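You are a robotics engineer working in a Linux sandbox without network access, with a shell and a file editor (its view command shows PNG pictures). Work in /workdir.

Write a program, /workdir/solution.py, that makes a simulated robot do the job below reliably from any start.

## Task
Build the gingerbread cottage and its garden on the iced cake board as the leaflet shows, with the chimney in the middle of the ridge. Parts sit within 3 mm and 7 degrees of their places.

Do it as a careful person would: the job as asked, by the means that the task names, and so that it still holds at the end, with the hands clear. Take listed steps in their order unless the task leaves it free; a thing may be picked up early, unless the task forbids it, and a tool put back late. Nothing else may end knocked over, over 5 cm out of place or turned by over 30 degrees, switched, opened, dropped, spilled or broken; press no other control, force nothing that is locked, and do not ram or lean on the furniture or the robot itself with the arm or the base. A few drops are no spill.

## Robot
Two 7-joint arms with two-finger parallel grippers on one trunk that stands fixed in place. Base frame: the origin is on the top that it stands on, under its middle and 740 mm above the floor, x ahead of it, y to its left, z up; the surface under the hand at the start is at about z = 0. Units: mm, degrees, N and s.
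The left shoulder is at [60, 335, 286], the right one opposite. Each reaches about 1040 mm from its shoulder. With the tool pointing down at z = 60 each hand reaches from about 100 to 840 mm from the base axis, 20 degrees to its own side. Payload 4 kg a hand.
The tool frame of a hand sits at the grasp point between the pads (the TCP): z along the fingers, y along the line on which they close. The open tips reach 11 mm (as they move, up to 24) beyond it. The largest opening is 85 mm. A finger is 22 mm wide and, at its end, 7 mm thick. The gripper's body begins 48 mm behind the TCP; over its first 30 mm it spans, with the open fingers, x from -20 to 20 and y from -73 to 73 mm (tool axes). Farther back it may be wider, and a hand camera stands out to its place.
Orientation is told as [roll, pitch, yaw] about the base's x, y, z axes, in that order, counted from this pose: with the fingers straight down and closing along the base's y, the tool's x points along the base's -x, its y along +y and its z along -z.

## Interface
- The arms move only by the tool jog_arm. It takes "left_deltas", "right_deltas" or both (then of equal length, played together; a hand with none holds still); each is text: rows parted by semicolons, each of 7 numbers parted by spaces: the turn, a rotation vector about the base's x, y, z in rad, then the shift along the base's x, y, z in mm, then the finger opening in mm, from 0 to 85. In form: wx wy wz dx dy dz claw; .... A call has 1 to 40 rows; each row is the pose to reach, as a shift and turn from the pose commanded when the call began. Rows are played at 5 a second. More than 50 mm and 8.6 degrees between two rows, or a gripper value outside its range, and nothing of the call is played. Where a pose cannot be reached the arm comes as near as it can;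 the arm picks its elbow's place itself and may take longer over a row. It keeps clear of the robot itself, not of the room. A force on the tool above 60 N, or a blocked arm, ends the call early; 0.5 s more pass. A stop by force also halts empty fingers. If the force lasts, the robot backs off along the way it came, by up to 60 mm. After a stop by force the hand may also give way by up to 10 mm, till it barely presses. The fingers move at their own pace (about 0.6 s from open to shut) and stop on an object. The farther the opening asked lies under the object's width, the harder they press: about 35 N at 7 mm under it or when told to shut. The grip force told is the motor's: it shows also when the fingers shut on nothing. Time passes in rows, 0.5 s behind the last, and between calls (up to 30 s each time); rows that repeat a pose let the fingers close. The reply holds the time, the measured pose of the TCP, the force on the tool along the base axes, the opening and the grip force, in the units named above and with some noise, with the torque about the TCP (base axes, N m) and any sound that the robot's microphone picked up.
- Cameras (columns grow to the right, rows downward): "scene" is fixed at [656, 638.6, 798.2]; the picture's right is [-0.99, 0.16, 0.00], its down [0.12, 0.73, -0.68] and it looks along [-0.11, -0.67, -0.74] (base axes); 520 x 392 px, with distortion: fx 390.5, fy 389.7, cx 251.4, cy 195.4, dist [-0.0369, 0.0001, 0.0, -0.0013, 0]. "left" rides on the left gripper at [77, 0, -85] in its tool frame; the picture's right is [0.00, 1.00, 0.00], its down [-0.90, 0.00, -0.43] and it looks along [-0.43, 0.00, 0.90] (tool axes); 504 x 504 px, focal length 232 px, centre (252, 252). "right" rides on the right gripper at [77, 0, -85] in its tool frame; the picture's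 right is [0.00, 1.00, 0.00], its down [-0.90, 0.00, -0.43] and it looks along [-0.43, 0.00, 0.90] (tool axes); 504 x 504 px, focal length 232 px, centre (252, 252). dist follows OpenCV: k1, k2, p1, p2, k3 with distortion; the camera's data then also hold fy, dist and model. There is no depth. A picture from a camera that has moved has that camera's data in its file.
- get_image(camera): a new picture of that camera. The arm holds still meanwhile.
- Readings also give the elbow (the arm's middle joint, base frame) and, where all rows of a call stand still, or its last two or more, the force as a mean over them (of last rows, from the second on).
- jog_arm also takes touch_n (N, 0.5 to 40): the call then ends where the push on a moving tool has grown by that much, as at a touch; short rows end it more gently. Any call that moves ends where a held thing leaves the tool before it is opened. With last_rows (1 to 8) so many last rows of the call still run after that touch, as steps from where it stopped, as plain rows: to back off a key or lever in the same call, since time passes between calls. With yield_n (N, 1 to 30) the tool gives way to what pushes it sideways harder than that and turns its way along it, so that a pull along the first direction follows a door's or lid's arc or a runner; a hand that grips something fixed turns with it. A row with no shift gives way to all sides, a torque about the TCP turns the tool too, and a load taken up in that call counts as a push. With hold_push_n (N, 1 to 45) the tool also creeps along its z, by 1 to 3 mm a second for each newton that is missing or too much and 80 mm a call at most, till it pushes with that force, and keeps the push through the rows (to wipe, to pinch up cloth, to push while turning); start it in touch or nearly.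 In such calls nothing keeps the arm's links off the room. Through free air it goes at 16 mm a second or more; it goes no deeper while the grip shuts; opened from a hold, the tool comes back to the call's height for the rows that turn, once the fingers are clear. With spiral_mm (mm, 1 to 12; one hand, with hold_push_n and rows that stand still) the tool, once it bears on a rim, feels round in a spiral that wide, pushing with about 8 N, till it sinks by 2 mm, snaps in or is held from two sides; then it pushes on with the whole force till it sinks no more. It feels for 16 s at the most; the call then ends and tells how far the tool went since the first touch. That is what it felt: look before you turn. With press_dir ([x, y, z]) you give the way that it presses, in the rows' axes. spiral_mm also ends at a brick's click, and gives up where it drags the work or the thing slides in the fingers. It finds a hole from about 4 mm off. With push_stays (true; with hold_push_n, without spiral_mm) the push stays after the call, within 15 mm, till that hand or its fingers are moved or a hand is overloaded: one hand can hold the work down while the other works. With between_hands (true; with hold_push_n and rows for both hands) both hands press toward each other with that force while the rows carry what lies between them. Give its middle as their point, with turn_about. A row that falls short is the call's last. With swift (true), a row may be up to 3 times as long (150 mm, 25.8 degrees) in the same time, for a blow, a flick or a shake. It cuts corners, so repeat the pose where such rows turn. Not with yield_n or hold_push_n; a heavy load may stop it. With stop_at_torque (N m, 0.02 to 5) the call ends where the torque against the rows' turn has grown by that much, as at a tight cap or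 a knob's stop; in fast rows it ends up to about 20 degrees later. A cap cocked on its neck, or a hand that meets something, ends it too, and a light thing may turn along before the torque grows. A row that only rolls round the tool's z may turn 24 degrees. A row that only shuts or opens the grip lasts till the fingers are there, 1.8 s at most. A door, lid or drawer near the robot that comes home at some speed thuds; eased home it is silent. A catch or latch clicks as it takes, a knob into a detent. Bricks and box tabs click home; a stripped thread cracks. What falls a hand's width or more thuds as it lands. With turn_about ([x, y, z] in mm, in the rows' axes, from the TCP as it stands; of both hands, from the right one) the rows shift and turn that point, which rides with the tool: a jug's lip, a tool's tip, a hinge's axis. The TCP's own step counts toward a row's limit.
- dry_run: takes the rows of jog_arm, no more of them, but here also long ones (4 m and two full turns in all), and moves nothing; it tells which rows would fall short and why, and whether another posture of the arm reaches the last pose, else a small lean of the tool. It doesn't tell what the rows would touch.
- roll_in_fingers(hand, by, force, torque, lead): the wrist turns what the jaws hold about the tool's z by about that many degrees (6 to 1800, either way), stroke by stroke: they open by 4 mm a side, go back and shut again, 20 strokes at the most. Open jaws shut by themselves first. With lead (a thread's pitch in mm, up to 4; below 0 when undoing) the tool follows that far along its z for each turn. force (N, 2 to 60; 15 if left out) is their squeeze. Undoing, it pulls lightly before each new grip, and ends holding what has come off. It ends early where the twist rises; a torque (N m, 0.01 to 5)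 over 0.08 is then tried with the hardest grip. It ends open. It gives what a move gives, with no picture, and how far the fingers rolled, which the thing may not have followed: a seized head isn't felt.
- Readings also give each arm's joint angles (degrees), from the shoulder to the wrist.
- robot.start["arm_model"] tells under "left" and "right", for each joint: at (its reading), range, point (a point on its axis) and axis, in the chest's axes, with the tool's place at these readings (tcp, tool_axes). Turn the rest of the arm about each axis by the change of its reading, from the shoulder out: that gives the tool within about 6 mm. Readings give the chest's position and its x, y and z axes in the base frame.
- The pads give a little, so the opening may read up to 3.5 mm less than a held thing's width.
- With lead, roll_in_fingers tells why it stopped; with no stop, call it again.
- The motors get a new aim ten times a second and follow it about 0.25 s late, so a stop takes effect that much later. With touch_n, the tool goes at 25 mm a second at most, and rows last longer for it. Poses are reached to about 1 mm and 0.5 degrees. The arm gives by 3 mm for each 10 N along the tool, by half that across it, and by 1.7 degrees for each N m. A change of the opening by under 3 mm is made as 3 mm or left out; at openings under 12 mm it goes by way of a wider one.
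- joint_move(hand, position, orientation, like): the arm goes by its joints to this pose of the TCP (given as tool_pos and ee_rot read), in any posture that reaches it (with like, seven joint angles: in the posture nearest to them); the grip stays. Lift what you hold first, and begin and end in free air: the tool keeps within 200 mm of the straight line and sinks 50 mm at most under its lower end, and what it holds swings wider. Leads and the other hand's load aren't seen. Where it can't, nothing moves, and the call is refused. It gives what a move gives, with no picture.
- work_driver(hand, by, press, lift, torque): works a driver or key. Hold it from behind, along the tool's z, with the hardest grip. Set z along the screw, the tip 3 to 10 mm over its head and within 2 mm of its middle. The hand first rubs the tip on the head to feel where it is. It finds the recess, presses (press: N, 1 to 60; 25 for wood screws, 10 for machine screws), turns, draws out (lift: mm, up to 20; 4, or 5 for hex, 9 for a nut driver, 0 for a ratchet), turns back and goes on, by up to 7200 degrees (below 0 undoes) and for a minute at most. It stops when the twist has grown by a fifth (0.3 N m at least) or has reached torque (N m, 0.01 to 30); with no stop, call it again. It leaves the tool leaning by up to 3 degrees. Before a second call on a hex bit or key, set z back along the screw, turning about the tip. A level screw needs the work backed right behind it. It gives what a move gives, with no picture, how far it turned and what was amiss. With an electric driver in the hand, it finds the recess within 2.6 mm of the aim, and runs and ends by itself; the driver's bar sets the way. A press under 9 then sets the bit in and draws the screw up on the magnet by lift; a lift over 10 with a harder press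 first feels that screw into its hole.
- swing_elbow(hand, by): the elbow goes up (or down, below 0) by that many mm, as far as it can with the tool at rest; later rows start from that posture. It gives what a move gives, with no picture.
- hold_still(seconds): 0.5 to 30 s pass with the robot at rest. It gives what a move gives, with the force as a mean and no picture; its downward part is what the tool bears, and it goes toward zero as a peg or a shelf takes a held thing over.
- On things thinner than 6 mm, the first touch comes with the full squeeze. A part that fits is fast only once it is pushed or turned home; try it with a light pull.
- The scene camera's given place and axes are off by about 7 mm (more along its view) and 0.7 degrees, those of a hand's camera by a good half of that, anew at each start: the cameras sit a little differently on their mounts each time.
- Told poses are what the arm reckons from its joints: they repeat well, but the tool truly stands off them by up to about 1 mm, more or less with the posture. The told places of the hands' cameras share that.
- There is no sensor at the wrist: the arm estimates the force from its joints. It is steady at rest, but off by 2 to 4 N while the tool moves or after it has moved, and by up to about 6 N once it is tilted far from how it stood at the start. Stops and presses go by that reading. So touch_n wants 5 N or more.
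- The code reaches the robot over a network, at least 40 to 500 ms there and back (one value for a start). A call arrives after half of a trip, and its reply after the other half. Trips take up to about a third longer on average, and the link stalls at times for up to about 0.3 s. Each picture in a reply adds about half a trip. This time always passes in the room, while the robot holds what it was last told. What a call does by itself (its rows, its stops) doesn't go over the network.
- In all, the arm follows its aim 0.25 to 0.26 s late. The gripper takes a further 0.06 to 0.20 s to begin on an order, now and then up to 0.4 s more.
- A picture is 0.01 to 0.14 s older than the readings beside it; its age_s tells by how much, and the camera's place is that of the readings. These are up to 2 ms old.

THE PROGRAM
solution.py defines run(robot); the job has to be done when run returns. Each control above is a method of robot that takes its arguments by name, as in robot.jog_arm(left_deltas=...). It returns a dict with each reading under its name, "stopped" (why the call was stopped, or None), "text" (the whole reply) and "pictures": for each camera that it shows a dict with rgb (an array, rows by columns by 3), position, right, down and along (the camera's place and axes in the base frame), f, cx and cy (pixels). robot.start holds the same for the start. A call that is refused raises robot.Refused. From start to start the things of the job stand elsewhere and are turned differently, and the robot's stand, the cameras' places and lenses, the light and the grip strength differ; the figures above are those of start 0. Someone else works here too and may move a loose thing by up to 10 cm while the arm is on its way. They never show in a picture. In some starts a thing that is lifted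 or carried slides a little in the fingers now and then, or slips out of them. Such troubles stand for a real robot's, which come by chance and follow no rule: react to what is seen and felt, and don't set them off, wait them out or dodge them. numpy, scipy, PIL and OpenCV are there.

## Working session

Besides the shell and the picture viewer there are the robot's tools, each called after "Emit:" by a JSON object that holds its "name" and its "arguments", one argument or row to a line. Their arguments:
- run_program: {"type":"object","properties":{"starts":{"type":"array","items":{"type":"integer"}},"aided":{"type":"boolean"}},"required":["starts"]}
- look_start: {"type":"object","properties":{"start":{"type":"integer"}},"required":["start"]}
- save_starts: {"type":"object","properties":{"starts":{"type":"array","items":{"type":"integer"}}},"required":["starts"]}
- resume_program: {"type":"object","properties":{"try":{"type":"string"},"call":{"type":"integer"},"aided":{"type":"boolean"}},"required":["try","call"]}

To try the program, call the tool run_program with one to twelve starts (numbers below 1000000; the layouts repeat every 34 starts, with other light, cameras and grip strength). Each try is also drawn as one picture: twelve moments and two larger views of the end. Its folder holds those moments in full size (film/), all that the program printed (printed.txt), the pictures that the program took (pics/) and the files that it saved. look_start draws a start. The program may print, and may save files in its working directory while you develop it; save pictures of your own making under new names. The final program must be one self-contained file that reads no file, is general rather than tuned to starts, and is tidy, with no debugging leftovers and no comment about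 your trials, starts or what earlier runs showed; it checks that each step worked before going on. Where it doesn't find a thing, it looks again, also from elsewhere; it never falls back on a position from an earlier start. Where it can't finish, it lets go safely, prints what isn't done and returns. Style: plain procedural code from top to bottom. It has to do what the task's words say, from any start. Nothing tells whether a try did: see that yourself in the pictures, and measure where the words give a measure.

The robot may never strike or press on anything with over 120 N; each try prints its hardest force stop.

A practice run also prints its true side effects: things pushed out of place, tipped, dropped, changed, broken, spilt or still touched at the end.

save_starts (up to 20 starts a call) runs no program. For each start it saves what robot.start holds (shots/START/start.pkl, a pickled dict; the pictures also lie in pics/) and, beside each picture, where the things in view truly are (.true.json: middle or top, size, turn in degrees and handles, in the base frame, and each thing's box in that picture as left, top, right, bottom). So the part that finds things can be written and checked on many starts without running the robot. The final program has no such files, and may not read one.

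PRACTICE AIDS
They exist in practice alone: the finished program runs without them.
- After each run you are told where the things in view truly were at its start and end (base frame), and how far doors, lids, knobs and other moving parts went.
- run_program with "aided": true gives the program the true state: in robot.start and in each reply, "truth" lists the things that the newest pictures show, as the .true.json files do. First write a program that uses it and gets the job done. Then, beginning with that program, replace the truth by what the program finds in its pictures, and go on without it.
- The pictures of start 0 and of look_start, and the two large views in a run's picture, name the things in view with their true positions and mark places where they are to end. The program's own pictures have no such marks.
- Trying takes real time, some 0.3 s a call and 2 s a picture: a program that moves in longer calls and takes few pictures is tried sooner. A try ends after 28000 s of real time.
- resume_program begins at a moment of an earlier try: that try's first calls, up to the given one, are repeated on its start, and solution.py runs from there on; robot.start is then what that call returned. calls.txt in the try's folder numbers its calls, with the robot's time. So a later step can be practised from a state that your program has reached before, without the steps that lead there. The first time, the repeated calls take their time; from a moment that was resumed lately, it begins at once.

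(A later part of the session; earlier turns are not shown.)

```bash
cd /workdir && sed -n 420,830p tmp/solution_final_022.py; cat tmp/judge22.py | head -70
```

```text
    slides = np.stack(np.meshgrid(amounts, 0, amounts), -1).reshape(-1, 3)
    worth, scores = np.where(contrast[:, 3] > 0, 0.6, 1.7), []
    for angle in amounts:
        pixels = project(view, apply(frame, apply(turn(Y, angle), local) + slides[:, None]))[0]
        shown = np.clip(steps_at(view, pixels, normals, contrast, 2.5) / 0.3 - 0.3, 0, 1) @ worth
        scores.append(shown - np.hypot(norm(slides * (0.35, 0, 0.15), axis=1), 0.45 * angle))
    scores = np.array(scores)
    angle, slide = np.unravel_index(scores.argmax(), scores.shape)
    return frame @ shift(*slides[slide]) @ turn(Y, amounts[angle]) @ inv(frame), scores.max() - scores[10, len(slides) // 2]


def marks_of(bodies):
    """Points spread through the green and brown prisms, as the bodies stand."""
    marks = []
    for body in bodies:
        for solid in body['prisms']:
            if solid['colour'] in ('green', 'brown'):
                cells = [np.linspace(a, b, 2 * int((b - a) / 16 + 1) + 1)[1::2] for a, b in zip(solid['low'], solid['high'])]
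                points = np.stack(np.meshgrid(*cells), -1).reshape(-1, 3)
                points = apply(body['pose'] @ solid['at'], points[inside(solid['outline'], points[:, ::2])])
                marks += [(solid['colour'], point) for point in points]
    return marks


def colour_mask(view, colour):
    red, green, blue = np.moveaxis(view['rgb'].astype(np.float32), 2, 0)
    warm, yellow = (red - green) / (red + green + blue + 30), (green - blue) / (red + green + blue + 30)
    if colour == 'green':
        return np.clip(np.minimum(-warm, yellow) / 0.08, 0, 1)
    return np.clip(np.minimum(warm - 0.06, warm - 0.75 * yellow) / 0.05, 0, 1) * (yellow > 0.3 * warm)


def search(views, bodies, middle, spans, yaws, step):
    """The pose round a point at which the bodies, given about their origin, match the colours best."""
    marks = marks_of(bodies)
    border = int(max(norm(point[:2]) for _, point in marks) / step) + 2
    xs, ys = (mid + step * np.arange(-(span // step) - border, span // step + border + 1) for mid, span in zip(middle, spans))
    maps = {}
    for colour, layer in {(colour, int(point[2] // 15)) for colour, point in marks}:
        grid = np.stack(np.meshgrid(xs, ys, [middle[2] + 15 * layer + 6], indexing='ij'), -1)[:, :, 0]
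        total, seen = 0.0, 0.0
        for view in views:
            pixels, deep = project(view, grid)
            shown = within(view, pixels) & (deep > 50)
            total, seen = total + shown * sample(colour_mask(view, colour), pixels), seen + shown
        evidence = (total / np.maximum(seen, 1)).astype(np.float32)
        maps[colour, layer] = cv2.GaussianBlur(evidence, None, 4 / step) - cv2.GaussianBlur(evidence, None, 24 / step)
    best = (-np.inf, None)
    for yaw in yaws:
        offsets = np.rint(apply(turn(Z, yaw), [point for _, point in marks])[:, :2] / step).astype(int) + border
        score = sum(maps[colour, int(point[2] // 15)][i:i + len(xs) - 2 * border, j:j + len(ys) - 2 * border]
                    for (colour, point), (i, j) in zip(marks, offsets)) / len(marks)
        i, j = np.unravel_index(score.argmax(), score.shape)
        if score[i, j] > best[0]:
            best = (score[i, j], shift(xs[i + border], ys[j + border], middle[2]) @ turn(Z, yaw))
    return best[1]


# ---------------------------------------------------------------- moving

HANDS = {'left': 1, 'right': -1}
DOWN = np.diag([-1.0, 1.0, -1.0, 1.0])
UPPER_ARM, FOREARM, WRIST = 421.0, 314.0, 309.5
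LOWEST, HIGHEST = (-150, 2, -150, 18, -150, 12, -172), (150, 115, 150, 145, 150, 117, 172)
SWINGS = np.arange(-30, 51, 10.0)


def tool_pose(reply, hand):
    pose = shift(*reply[hand + '_tool_pos'])
    pose[:3, :3] = Rotation.from_euler('xyz', reply[hand + '_ee_rot'], degrees=True).as_matrix()
    return pose @ DOWN


def postures(job, hand, tool):
    """For each swing of the elbow: the joint angles at this pose of the tool, and the room that they leave, in degrees.

    The room also shrinks where the elbow or the wrist comes down beyond the table's ends."""
    side, shoulder, wrist = HANDS[hand], job['shoulder'][hand], tool[:3, 3] - WRIST * tool[:3, 2]
    span = norm(wrist - shoulder)
    ahead = (wrist - shoulder) / span
    along = np.clip((span ** 2 + UPPER_ARM ** 2 - FOREARM ** 2) / (2 * span), 0, UPPER_ARM - 0.1)
    outward = np.cross(Z, ahead) / norm(np.cross(Z, ahead))
    swings = np.radians(SWINGS)
    bulge = np.outer(np.cos(swings), np.cross(ahead, outward)) + np.outer(np.sin(swings), side * outward)
    elbow = shoulder + along * ahead + np.sqrt(UPPER_ARM ** 2 - along ** 2) * bulge
    links = np.stack(np.broadcast_arrays(Z, elbow - shoulder, wrist - elbow, tool[:3, 2]), 1)
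    links = links / norm(links, axis=2, keepdims=True)
    hinges = np.cross(links[:, :-1], links[:, 1:])
    axes = np.stack(np.broadcast_arrays(Y, *hinges.swapaxes(0, 1), -tool[:3, 1]), 1)
    joints = np.zeros((len(SWINGS), 7))
    joints[:, ::2] = np.arctan2((np.cross(axes[:, :-1], axes[:, 1:]) * links).sum(2), (axes[:, :-1] * axes[:, 1:]).sum(2))
    joints[:, 1::2] = np.arctan2(norm(hinges, axis=2), (links[:, :-1] * links[:, 1:]).sum(2))
    joints = np.degrees(joints) * (-side, 1, side, 1, side, 1, side)
    room = (np.minimum(joints - LOWEST, HIGHEST - joints) * (0.5, 1, 0.5, 1, 0.5, 1, 0.5)).min(1)
    for _, sideways, height in (apply(inv(job['rack']['pose']), joint).T for joint in (elbow, wrist)):
        room = np.minimum(room, np.maximum(570 - abs(sideways), height - 470) / 4)
    return joints, room


def best_swing(job, hand, tool):
    return np.argmax(np.minimum(postures(job, hand, tool)[1], 25) - 0.15 * abs(SWINGS - 10))


def room_at(job, hand, tool):
    return (postures(job, hand, tool)[1] - 0.15 * abs(SWINGS - 10)).max()


def line(a, b, spin=0.0, pace=35.0):
    """Poses from a to b that start and end softly and turn about the vertical by about spin."""
    z, w = Rotation.from_matrix(b[:3, :3] @ a[:3, :3].T).as_quat()[2:]
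    spin += (2 * np.degrees(np.arctan2(z, w)) - spin + 180) % 360 - 180
    rest = untwist(turn(Z, -spin) @ b @ inv(a))[3:]
    rows = int(max(norm(b[:3, 3] - a[:3, 3]) / pace, (abs(spin) + norm(rest)) / 6.5)) + 2
    poses = []
    for share in np.arange(1, rows + 1) / rows:
        share -= 0.28 * np.sin(2 * np.pi * share) / (2 * np.pi)
        pose = turn(Z, spin * share) @ turn(rest, share) @ a
        pose[:3, 3] = a[:3, 3] + share * (b[:3, 3] - a[:3, 3])
        poses.append(pose)
    return poses


def play(job, hand, poses, opening=None, **options):
    """Sends the hand through the poses and tells whether it got to the end of them."""
    arm = job[hand]
    arm['opening'] = opening or arm['opening']
    for first in range(0, len(poses), 40):
        rows = [np.r_[np.radians(untwist(pose @ inv(arm['aim']))[3:]), pose[:3, 3] - arm['aim'][:3, 3], arm['opening']]
                for pose in poses[first:first + 40]]
        text = '; '.join(' '.join('%.5f' % value for value in row) for row in rows)
        job['reply'] = job['robot'].jog_arm(**{hand + '_deltas': text}, **options)
        arm['aim'], tool = poses[first:first + 40][-1], tool_pose(job['reply'], hand)
        if job['reply']['stopped'] or max(apart(tool, arm['aim'])) > 4:
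            arm['aim'] = tool
            return False
    return True


def glide(job, hand, target, pace=20.0, **options):
    return play(job, hand, line(job[hand]['aim'], target, pace=pace) + [target], **options)


def set_fingers(job, hand, opening):
    play(job, hand, [job[hand]['aim']] * 2, opening)


def held_by(job, hand):
    return [part for part in job['parts'] if part['on'] == hand]


def carried(job, hand):
    """The hand and what it holds, in the tool's frame."""
    bodies = [dict(pose=np.eye(4), prisms=gripper_prisms(job[hand]['opening']))]
    return bodies + [dict(pose=part['held'], prisms=part['prisms']) for part in held_by(job, hand)]


def scenery(job, *without):
    """All that stands still, but for the given bodies."""
    bodies = [job['rack'], job['board']] + [part for part in job['parts'] if part['on'] in ('rack', 'board', 'table')]
    return [body for body in bodies if not any(body is other for other in without)]


def route(job, hand, start, target, spin=0.0):
    """The lowest way up, across and down that keeps well clear of everything, the loose chimney too."""
    if norm(start[:2, 3] - target[:2, 3]) < 6 and apart(start, target)[1] < 6:
        return line(start, target) + [target]
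    movers, obstacles = carried(job, hand), scenery(job)
    lows = [apply(tool, dots_of(movers))[:, 2].min() for tool in (start, target)]
    for height in range(66, 320, 14):
        a, b = (shift(z=max(height - low, 0)) @ tool for tool, low in zip((start, target), lows))
        across = line(a, b, spin)
        if clearance(movers, [a] + across, obstacles, 22) > 20:
            break
    return line(start, a) + across + line(b, target) + [target]


def hub(job, hand, tool, swing):
    """A pose high over the table and within easy reach, to which the tool gets from here without turning."""
    lift = max(240 - apply(tool, dots_of(carried(job, hand)))[:, 2].min(), 0)
    outward = (tool[:3, 3] - WRIST * tool[:3, 2] - job['shoulder'][hand]) * (1, 1, 0)
    hubs = {step: shift(*step * outward / norm(outward) + lift * Z) @ tool for step in range(-240, 181, 30)}
    return hubs[max(hubs, key=lambda step: min(postures(job, hand, hubs[step])[1][swing], 18) - abs(step) / 40)]


def swing_to(job, hand, tool, swing):
    """Goes to a pose high over the table: by the joints, with the elbow swung as given, or else in rows."""
    joints = postures(job, hand, tool)[0][swing]
    try:
        job['reply'] = job['robot'].joint_move(
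            hand=hand, position=tool[:3, 3].tolist(), like=joints.tolist(),
            orientation=Rotation.from_matrix((tool @ DOWN)[:3, :3]).as_euler('xyz', degrees=True).tolist())
    except job['robot'].Refused:
        spin = HANDS[hand] * (job['reply'][hand + '_joint angles'][6] - joints[6])
        return play(job, hand, line(job[hand]['aim'], tool, spin))
    job[hand]['aim'] = tool_pose(job['reply'], hand) if job['reply']['stopped'] else tool
    return not job['reply']['stopped']


def travel(job, hand, target):
    """Takes the hand to the target over the top of things: straight if the joints can follow, or else by way of two hubs."""
    park(job, other_than(hand))
    job[hand]['parked'] = False
    start, angles = job[hand]['aim'], job['reply'][hand + '_joint angles']
    swing = abs(postures(job, hand, start)[0] - angles).sum(1).argmin()
    way = route(job, hand, start, target, HANDS[hand] * (angles[6] - postures(job, hand, target)[0][swing, 6]))
    joints, rooms = (np.array(values)[:, swing] for values in zip(*[postures(job, hand, pose) for pose in way]))
    smooth = abs(np.diff(joints, axis=0, prepend=[angles])).max() < 30 and rooms.min() > min(rooms[0], rooms[-1], 10) - 3
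    wanted = best_swing(job, hand, target)
    if smooth and rooms[-1] > min(room_at(job, hand, target), 12) - 6 and abs(swing - wanted) < 4:
        return play(job, hand, way)
    play(job, hand, route(job, hand, start, hub(job, hand, start, swing)))
    swung = swing_to(job, hand, hub(job, hand, target, wanted), wanted)
    return swung and play(job, hand, route(job, hand, job[hand]['aim'], target))


def other_than(hand):
    return 'right' if hand == 'left' else 'left'


def rest_pose(hand):
    return shift(430, 500 * HANDS[hand], 280) @ turn(Z, 90 * HANDS[hand]) @ DOWN


def park(job, hand):
    """Takes the hand out of the other one's way."""
    if not job[hand]['parked']:
        start, rest = job[hand]['aim'], rest_pose(hand)
        swing = abs(postures(job, hand, start)[0] - job['reply'][hand + '_joint angles']).sum(1).argmin()
        play(job, hand, route(job, hand, start, hub(job, hand, start, swing)))
        job[hand]['parked'] = swing_to(job, hand, rest, best_swing(job, hand, rest))


# ---------------------------------------------------------------- finding things

def look(job, camera):
    """A new view. The pose of the camera's hand, and of what it holds, is taken from it."""
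    picture = job['robot'].get_image(camera=camera)['pictures'][camera]
    view = view_of(picture, job[camera]['correction'], job[camera]['gains']) if camera in HANDS else view_of(picture)
    if camera in HANDS:
        job[camera]['aim'] = view['told'] @ inv(job[camera]['mount'])
    for hand in HANDS:
        view['hands'].append(dict(pose=job[hand]['aim'], prisms=gripper_prisms(job['reply'][hand + '_finger_gap'] + 1)))
        for part in held_by(job, hand):
            part['pose'] = job[hand]['aim'] @ part['held']
    return view


def all_but(job, bodies):
    return [body for body in [job['rack'], job['board']] + job['parts'] if not any(body is other for other in bodies)]


def group(job, base):
    """The board or the rack with the parts that stand in it."""
    return [job[base]] + [part for part in job['parts'] if part['on'] == base]


def level(job, base):
    """Takes out the small tilt and lift that fits leave in the board or the rack."""
    pose = job[base]['pose']
    flat = shift(pose[0, 3], pose[1, 3], BOARD_TOP if base == 'board' else MAT_TOP) @ turn(Z, heading(pose))
    move(group(job, base), flat @ inv(pose))


def seek(job, base, views, span=None):
    """The change of pose that brings the board or the rack to where its colours show, anywhere or within a span."""
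    last = job[base]['pose']
    bodies = [dict(body, pose=inv(last) @ body['pose']) for body in group(job, base)]
    if span:
        yaws = heading(last) + np.arange(-span // 4, span // 4 + 1)
        return search(views, bodies, last[:3, 3], (span, span), yaws, 2) @ inv(last)
    return search(views, bodies, (475, 0, last[2, 3]), (325, 500), range(0, 360, 2), 4) @ inv(last)


def locate(job, base, view, slack=(3, 3, 0.8, 0.25, 0.25, 1)):
    """Fits the board or the rack to a hand's view, also if it has been moved, and tells whether it is there."""
    level(job, base)
    bodies = group(job, base)
    others = all_but(job, bodies)
    change, match = fit(view, bodies, others, job[base]['pose'], slack, (5, 3, 2, 2))
    if match < 0.65:
        jump = seek(job, base, [view], 120)
        elsewhere = [dict(body, pose=jump @ body['pose']) for body in bodies]
        rest, better = fit(view, elsewhere, others, elsewhere[0]['pose'], slack, (7, 5, 3, 2, 2))
        if better > match + 0.1:
            change, match = rest @ jump, better
    if match > 0.47:
        move(bodies, change)
    return match > 0.47


def calibrate(job, hand):
    """Finds how the camera sits on the hand, from views of the board with the hand turned four ways, and its colour cast."""
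    side, loose, sightings = HANDS[hand], (6, 6, 4, 1, 1, 2), []
    for x, y, yaw in [(30, 80, 55), (-50, 70, 140), (0, 0, 220), (-20, 20, 295)] * 4:
        middle = job['board']['pose'][:2, 3]
        travel(job, hand, shift(middle[0] + x, middle[1] + side * y, 150) @ turn(Z, side * yaw) @ DOWN)
        view = look(job, hand)
        if not locate(job, 'board', view, loose):
            move(group(job, 'board'), seek(job, 'board', [view, look(job, 'scene')]))
            continue
        sightings = sightings[-3:] + [(view['told'], inv(view['pose']) @ job['board']['pose'], tool_pose(job['reply'], hand))]
        level(job, 'board')

        def misses(values):
            board = job['board']['pose'] @ shift(*values[6:8]) @ turn(Z, values[8])
            errors = np.array([untwist(inv(board) @ told @ twist(values[:6]) @ seen) for told, seen, _ in sightings])
            return np.r_[np.ravel(errors * (1, 1, 1, 1.5, 1.5, 3)), values[:6] * (0.08, 0.08, 0.08, 0.6, 0.6, 0.6)]

        best = least_squares(misses, np.zeros(9))
        if len(sightings) == 4 and abs(best.fun).max() < 1.8:
            grey = mat_grey(view, colours_due(view, scenery(job)))
            job[hand].update(correction=twist(best.x[:6]), gains=grey.mean() / grey)
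            job[hand]['mount'][:3, 3] = np.mean([(inv(tool) @ told)[:3, 3] for told, _, tool in sightings], axis=0)
            move(group(job, 'board'), shift(*job['board']['pose'][:3, :2] @ best.x[6:8]))
            return
    raise RuntimeError('the cake board could not be seen steadily')


def middle_of(part):
    """The pose of a part's middle."""
    dots = dots_of([dict(part, pose=np.eye(4))])
    return part['pose'] @ shift(*(dots.min(0) + dots.max(0)) / 2)


def refit(job, part, view, frame, slack, span=10):
    """Fits one part by itself, also if it has slid in the frame's xz plane, and tells whether it is there."""
    others = all_but(job, [part])
    change, match = fit(view, [part], others, frame, slack, (6, 4, 2.5, 2))
    jump, gain = scan(view, dict(part, pose=change @ part['pose']), others, change @ frame, span)
    if gain * (1 - match) > 2.6:
        jump, wider = jump @ change, np.maximum(slack, (1.5, 0, 1.5, 0, 1.5, 0))
        rest, better = fit(view, [dict(part, pose=jump @ part['pose'])], others, jump @ frame, wider)
        if better > match + 0.05:
            change, match = rest @ jump, better
    if match > 0.45:
        move([part], change)
    return match > 0.45


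def overhead(job, hand, point):
    """An upright pose of the tool at a point, with the camera towards the middle where the arm does that with ease."""
    tools = [shift(*point) @ turn(Z, heading(job['rack']['pose']) + HANDS[hand] * yaw) @ DOWN for yaw in (90, 135, 180, 45)]
    return max(tools, key=lambda tool: min(room_at(job, hand, tool), 10))


def vantages(job, hand, part, tool):
    """Free places round a pose of the tool, or over the loose chimney, by how well they show how the part stands."""
    arm, ranked = job[hand], []
    if part['on'] == 'table':
        tool = overhead(job, hand, middle_of(part)[:3, 3] + 90 * Z)
    for x, y, z in np.stack(np.meshgrid((0, 45, -45), (40, -40, 80, -80), (0, 45)), -1).reshape(-1, 3):
        spot = shift(*apply(turn(Z, heading(tool)), (x, y, z))) @ tool
        if room_at(job, hand, spot) < 2 or clearance(carried(job, hand), [spot], scenery(job), 22) < 21:
            continue
        view = dict(arm['lens'], pose=spot @ arm['mount'] @ arm['correction'], hands=[dict(carried(job, hand)[0], pose=spot)])
        points, normals, contrast = outline_points(view, [part], all_but(job, [part]))
        rows = slopes(view, middle_of(part), points, normals) * np.where(contrast[:, 3:] > 0, 0.3, 1.0)
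        doubt = np.sqrt(np.diag(inv(rows.T @ rows + np.eye(6) / 9)))
        ranked.append((doubt @ (1.5, 1, 1, 0.5, 1, 0.7) + norm((x, y, z)) / 400, spot))
    return [spot for _, spot in sorted(ranked, key=lambda entry: entry[0])] or [shift(z=45) @ tool]


def beyond_mat(job, spot):
    return distance([dict(job['rack'], prisms=job['rack']['prisms'][:1])], np.array([[spot[0], spot[1], MAT_TOP / 2]]), 500)


def resting_poses(job, spot, rest, height, turns):
    """The poses in which the chimney can rest in this way with its middle over a spot."""
    plumb = np.array([(0, 0, -1), (0.005, 0, -1), (-0.005, 0, -1), (0, 0.005, -1), (0, -0.005, -1)])
    floor = max(1000 - cast([job['rack'], job['board']], np.r_[spot[:2], 1000], plumb)[0].min(), 0)
    return [shift(spot[0], spot[1], floor + height) @ turn(Z, yaw) @ rest @ shift(z=-20) for yaw in range(0, turns, 12)]


def spot_chimney(job, view, likeness=1.3):
    """Looks on the free table, mat and board for colours of the chimney and tells whether it is there."""
    chimney, eye = job['chimney'], view['pose'][:3, 3]
    others = all_but(job, [chimney])
    colours = colours_due(view, others)
    dull, iced = (area_of(view, np.isin(colours, names)) for names in (('wood', 'mat'), ('icing',)))
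    brown, snow = colour_mask(view, 'brown'), np.clip((view['rgb'][..., 2] / mat_grey(view, colours)[2] - 1.2) / 0.3, 0, 1)
    odd = cv2.morphologyEx((dull | iced) * (np.maximum(brown, dull * snow) > 0.5), cv2.MORPH_OPEN, np.ones((5, 5)))
    evidence = np.dstack([2 * brown - 1, np.where(dull, 2 * snow - 1, -2 * brown)]).astype(np.float32)
    found = []
    for stats, pixel in list(zip(*cv2.connectedComponentsWithStats(odd)[2:]))[1:]:
        ray = rays(view, [pixel])[0]
        depth = (25 - eye[2]) / ray[2]
        scale = view['focal'][0] / depth
        if not 150 < stats[4] / scale ** 2 < 5000 or beyond_mat(job, eye + depth * ray) > 160:
            continue
        for rest in CHIMNEY_RESTS:
            spot = eye + depth * ray
            for slip in (20, 5):
                pose, share = overlay_best(view, evidence, resting_poses(job, spot, *rest), scale, slip)
                spot = apply(pose, (0, 0, 20))
            if share > 0.45:
                slack, on_head = (3, 3, 1, 0.7, 0.7, 6), pose[2, 2] < -0.5
                change, match = fit(view, [dict(chimney, pose=pose)], others, shift(*spot), slack, (4, 3, 2, 2))
                found += [(share + match - 0.2 * on_head, change @ pose)] if share + match > likeness else []
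    if found:
        pose = max(found, key=lambda entry: entry[0])[1]
        chimney['pose'] = min((pose, pose @ HALF), key=lambda alike: apart(alike, chimney['pose'])[1])
    return bool(found)


def overlay_best(view, evidence, poses, scale, slip):
    """Of the chimney's poses, each shifted by up to slip, the one that covers its colours best, and how well."""
    spot, eye = apply(poses[0], (0, 0, 20)), view['pose'][:3, 3]
    half, margin = int(45 * scale), int(slip * scale) + 1
    middle, size = np.rint(project(view, spot)[0]), 2 * (half + margin) + 1
    window = cv2.merge([cv2.getRectSubPix(layer, (size, size), tuple(middle)) for layer in cv2.split(evidence)])
    pixels = middle + np.stack(np.meshgrid(*[np.arange(-half, half + 1)] * 2), -1)
import sys,numpy as np
sys.path.insert(0,'/workdir')
from check import *
N=dict(w='side wall',d='door gable',g='window gable',r='roof slab',l='lower tree half',u='upper tree half',t='tall sunflower',s='short sunflower',c='cat',f='fence',h='chimney',B='board')
D={
102:'B 546 35 20 -93;w 588 -7 52 -3;w 593 73 52 177;d 547 35 80 87;g 635 31 80 -94;r 594 67 108 177;r 589 -1 108 -3;l 600 -76 56 87;u 600 -76 66 177;t 632 143 70 -93;s 553 147 55 -92;s 510 -75 55 87;c 498 86 50 -93;f 444 -44 39 86;h 591 33 155 87',
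105:'B 454 -34 20 89;w 410 7 52 179;w 408 -73 52 179;d 453 -35 80 89;g 365 -33 80 89;r 410 0 108 179;r 407 -67 108 -1;l 397 75 56 -91;u 397 75 66 179;t 372 -144 70 -91;s 451 -146 55 89;s 486 78 55 89;c 503 -83 50 89;f 550 -122 39 89;f 553 49 39 89;h 409 -34 155 -91',
108:'B 505 47 20 89;w 462 87 52 -1;w 460 7 52 179;d 505 46 80 89;g 417 47 80 89;r 461 80 108 179;r 460 13 108 -1;l 448 156 56 -91;u 448 156 66 179;t 424 -63 70 89;s 503 -65 55 89;s 538 158 55 89;c 555 -2 50 89;f 601 -39 39 89;f 606 130 39 89;h 461 46 155 -91',
110:'B 456 21 20 44;w 454 80 52 134;w 395 26 52 -46;d 455 21 80 42;g 394 85 80 43;r 450 76 108 134;r 400 30 108 -46;l 493 139 56 44;u 493 139 66 133;t 320 3 70 44;s 558 77 55 -136;s 375 -57 55 -136;c 455 -48 50 44;f 462 -108 39 44;f 585 8 39 44;h 424 53 155 -136',
113:'B 518 -2 20 89;w 474 39 52 0;w 472 -41 52 180;d 517 -1 80 89;g 429 -1 80 89;r 475 33 108 180;r 472 -35 108 0;l 460 107 56 -91;u 459 107 66 179;t 437 -113 70 -91;s 516 -113 55 89;s 550 110 55 -91;c 567 -50 50 89;f 614 -88 39 89;f 617 82 39 89;h 473 -1 155 -90',
115:'B 455 -8 20 92;w 408 31 52 -178;w 411 -49 52 -178;d 454 -8 80 92;g 366 -11 80 92;r 409 24 108 -178;r 411 -44 108 2;l 392 98 56 -88;u 392 98 66 -178;t 378 -122 70 -88;s 458 -119 55 91;s 481 105 55 92;c 506 -54 50 91;f 556 -90 39 91;f 550 80 39 92;h 410 -10 155 92',
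117:'B 548 124 20 -171;w 517 72 52 99;w 596 85 52 99;d 549 123 80 -170;g 564 36 80 -171;r 523 75 108 -80;r 590 85 108 100;u 452 47 66 99;t 672 62 70 -171;s 433 135 55 9;s 659 142 55 10;c 588 181 50 -171;f 449 206 39 -170;f 616 233 39 -171;h 557 79 155 -170',
118:'B 508 -24 20 10;w 540 28 52 101;w 461 13 52 101;d 508 -23 80 11;g 492 64 80 10;r 533 27 108 101;r 467 15 108 -79;l 604 55 56 -170;u 604 55 66 100;t 383 35 70 10;s 399 -44 55 10;s 624 -34 55 -170;f 442 -136 39 -170;f 609 -105 39 10;h 500 21 155 -169',
122:'B 500 45 20 90;w 455 85 52 0;w 455 5 52 -180;d 500 46 80 90;g 411 45 80 90;r 456 79 108 -180;r 455 11 108 0;l 441 153 56 -90;u 441 153 66 180;t 420 -66 70 -89;s 500 -67 55 91;s 530 157 55 90;c 550 -3 50 90;f 598 -40 39 90;f 598 130 39 90;h 455 45 155 90',
124:'B 526 -16 20 -165;w 499 -69 52 -75;w 577 -49 52 105;d 527 -16 80 15;g 549 -102 80 -165;r 505 -67 108 -75;r 571 -50 108 105;l 438 -102 56 15;u 438 -102 66 105;t 655 -65 70 -165;s 635 13 55 -165;s 410 -15 55 -165;c 559 45 50 -165;f 584 100 39 -165;f 419 57 39 15;h 538 -59 155 15',
131:'B 495 -16 20 -49;w 555 -16 52 -139;w 502 44 52 -139;d 497 -15 80 131;g 562 43 80 -48;r 506 39 108 -139;r 552 -12 108 41;l 611 -57 56 -49;u 611 -57 66 42;t 480 121 70 131;s 547 -120 55 -49;s 421 68 55 131;c 425 -13 50 -49;f 365 -17 39 -48;f 477 -145 39 132;h 529 14 155 -49',
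132:'B 493 -57 20 90;w 449 -17 52 1;w 448 -97 52 1;d 492 -56 80 90;g 404 -57 80 89;r 449 -23 108 -179;r 447 -90 108 1;l 433 51 56 -90;u 433 51 66 -180;t 413 -169 70 -90;s 493 -168 55 90;s 523 55 55 91;c 543 -105 50 90;f 591 -142 39 90;f 590 28 39 90;h 448 -57 155 91'}
for k,s in D.items():
    T=[dict(name=N[x[0]],centre=np.array(x[1:4],float),yaw=float(x[4])) for x in (y.split() for y in s.split(';'))]
    o=[(a,None,None,None) if d is None or d>50 else (a,d,y,t) for a,d,y,t in judge(T)]
    print(k,show(o),'| printed:',repr(open(f'runs/022_start{k}/printed.txt').read()))
```

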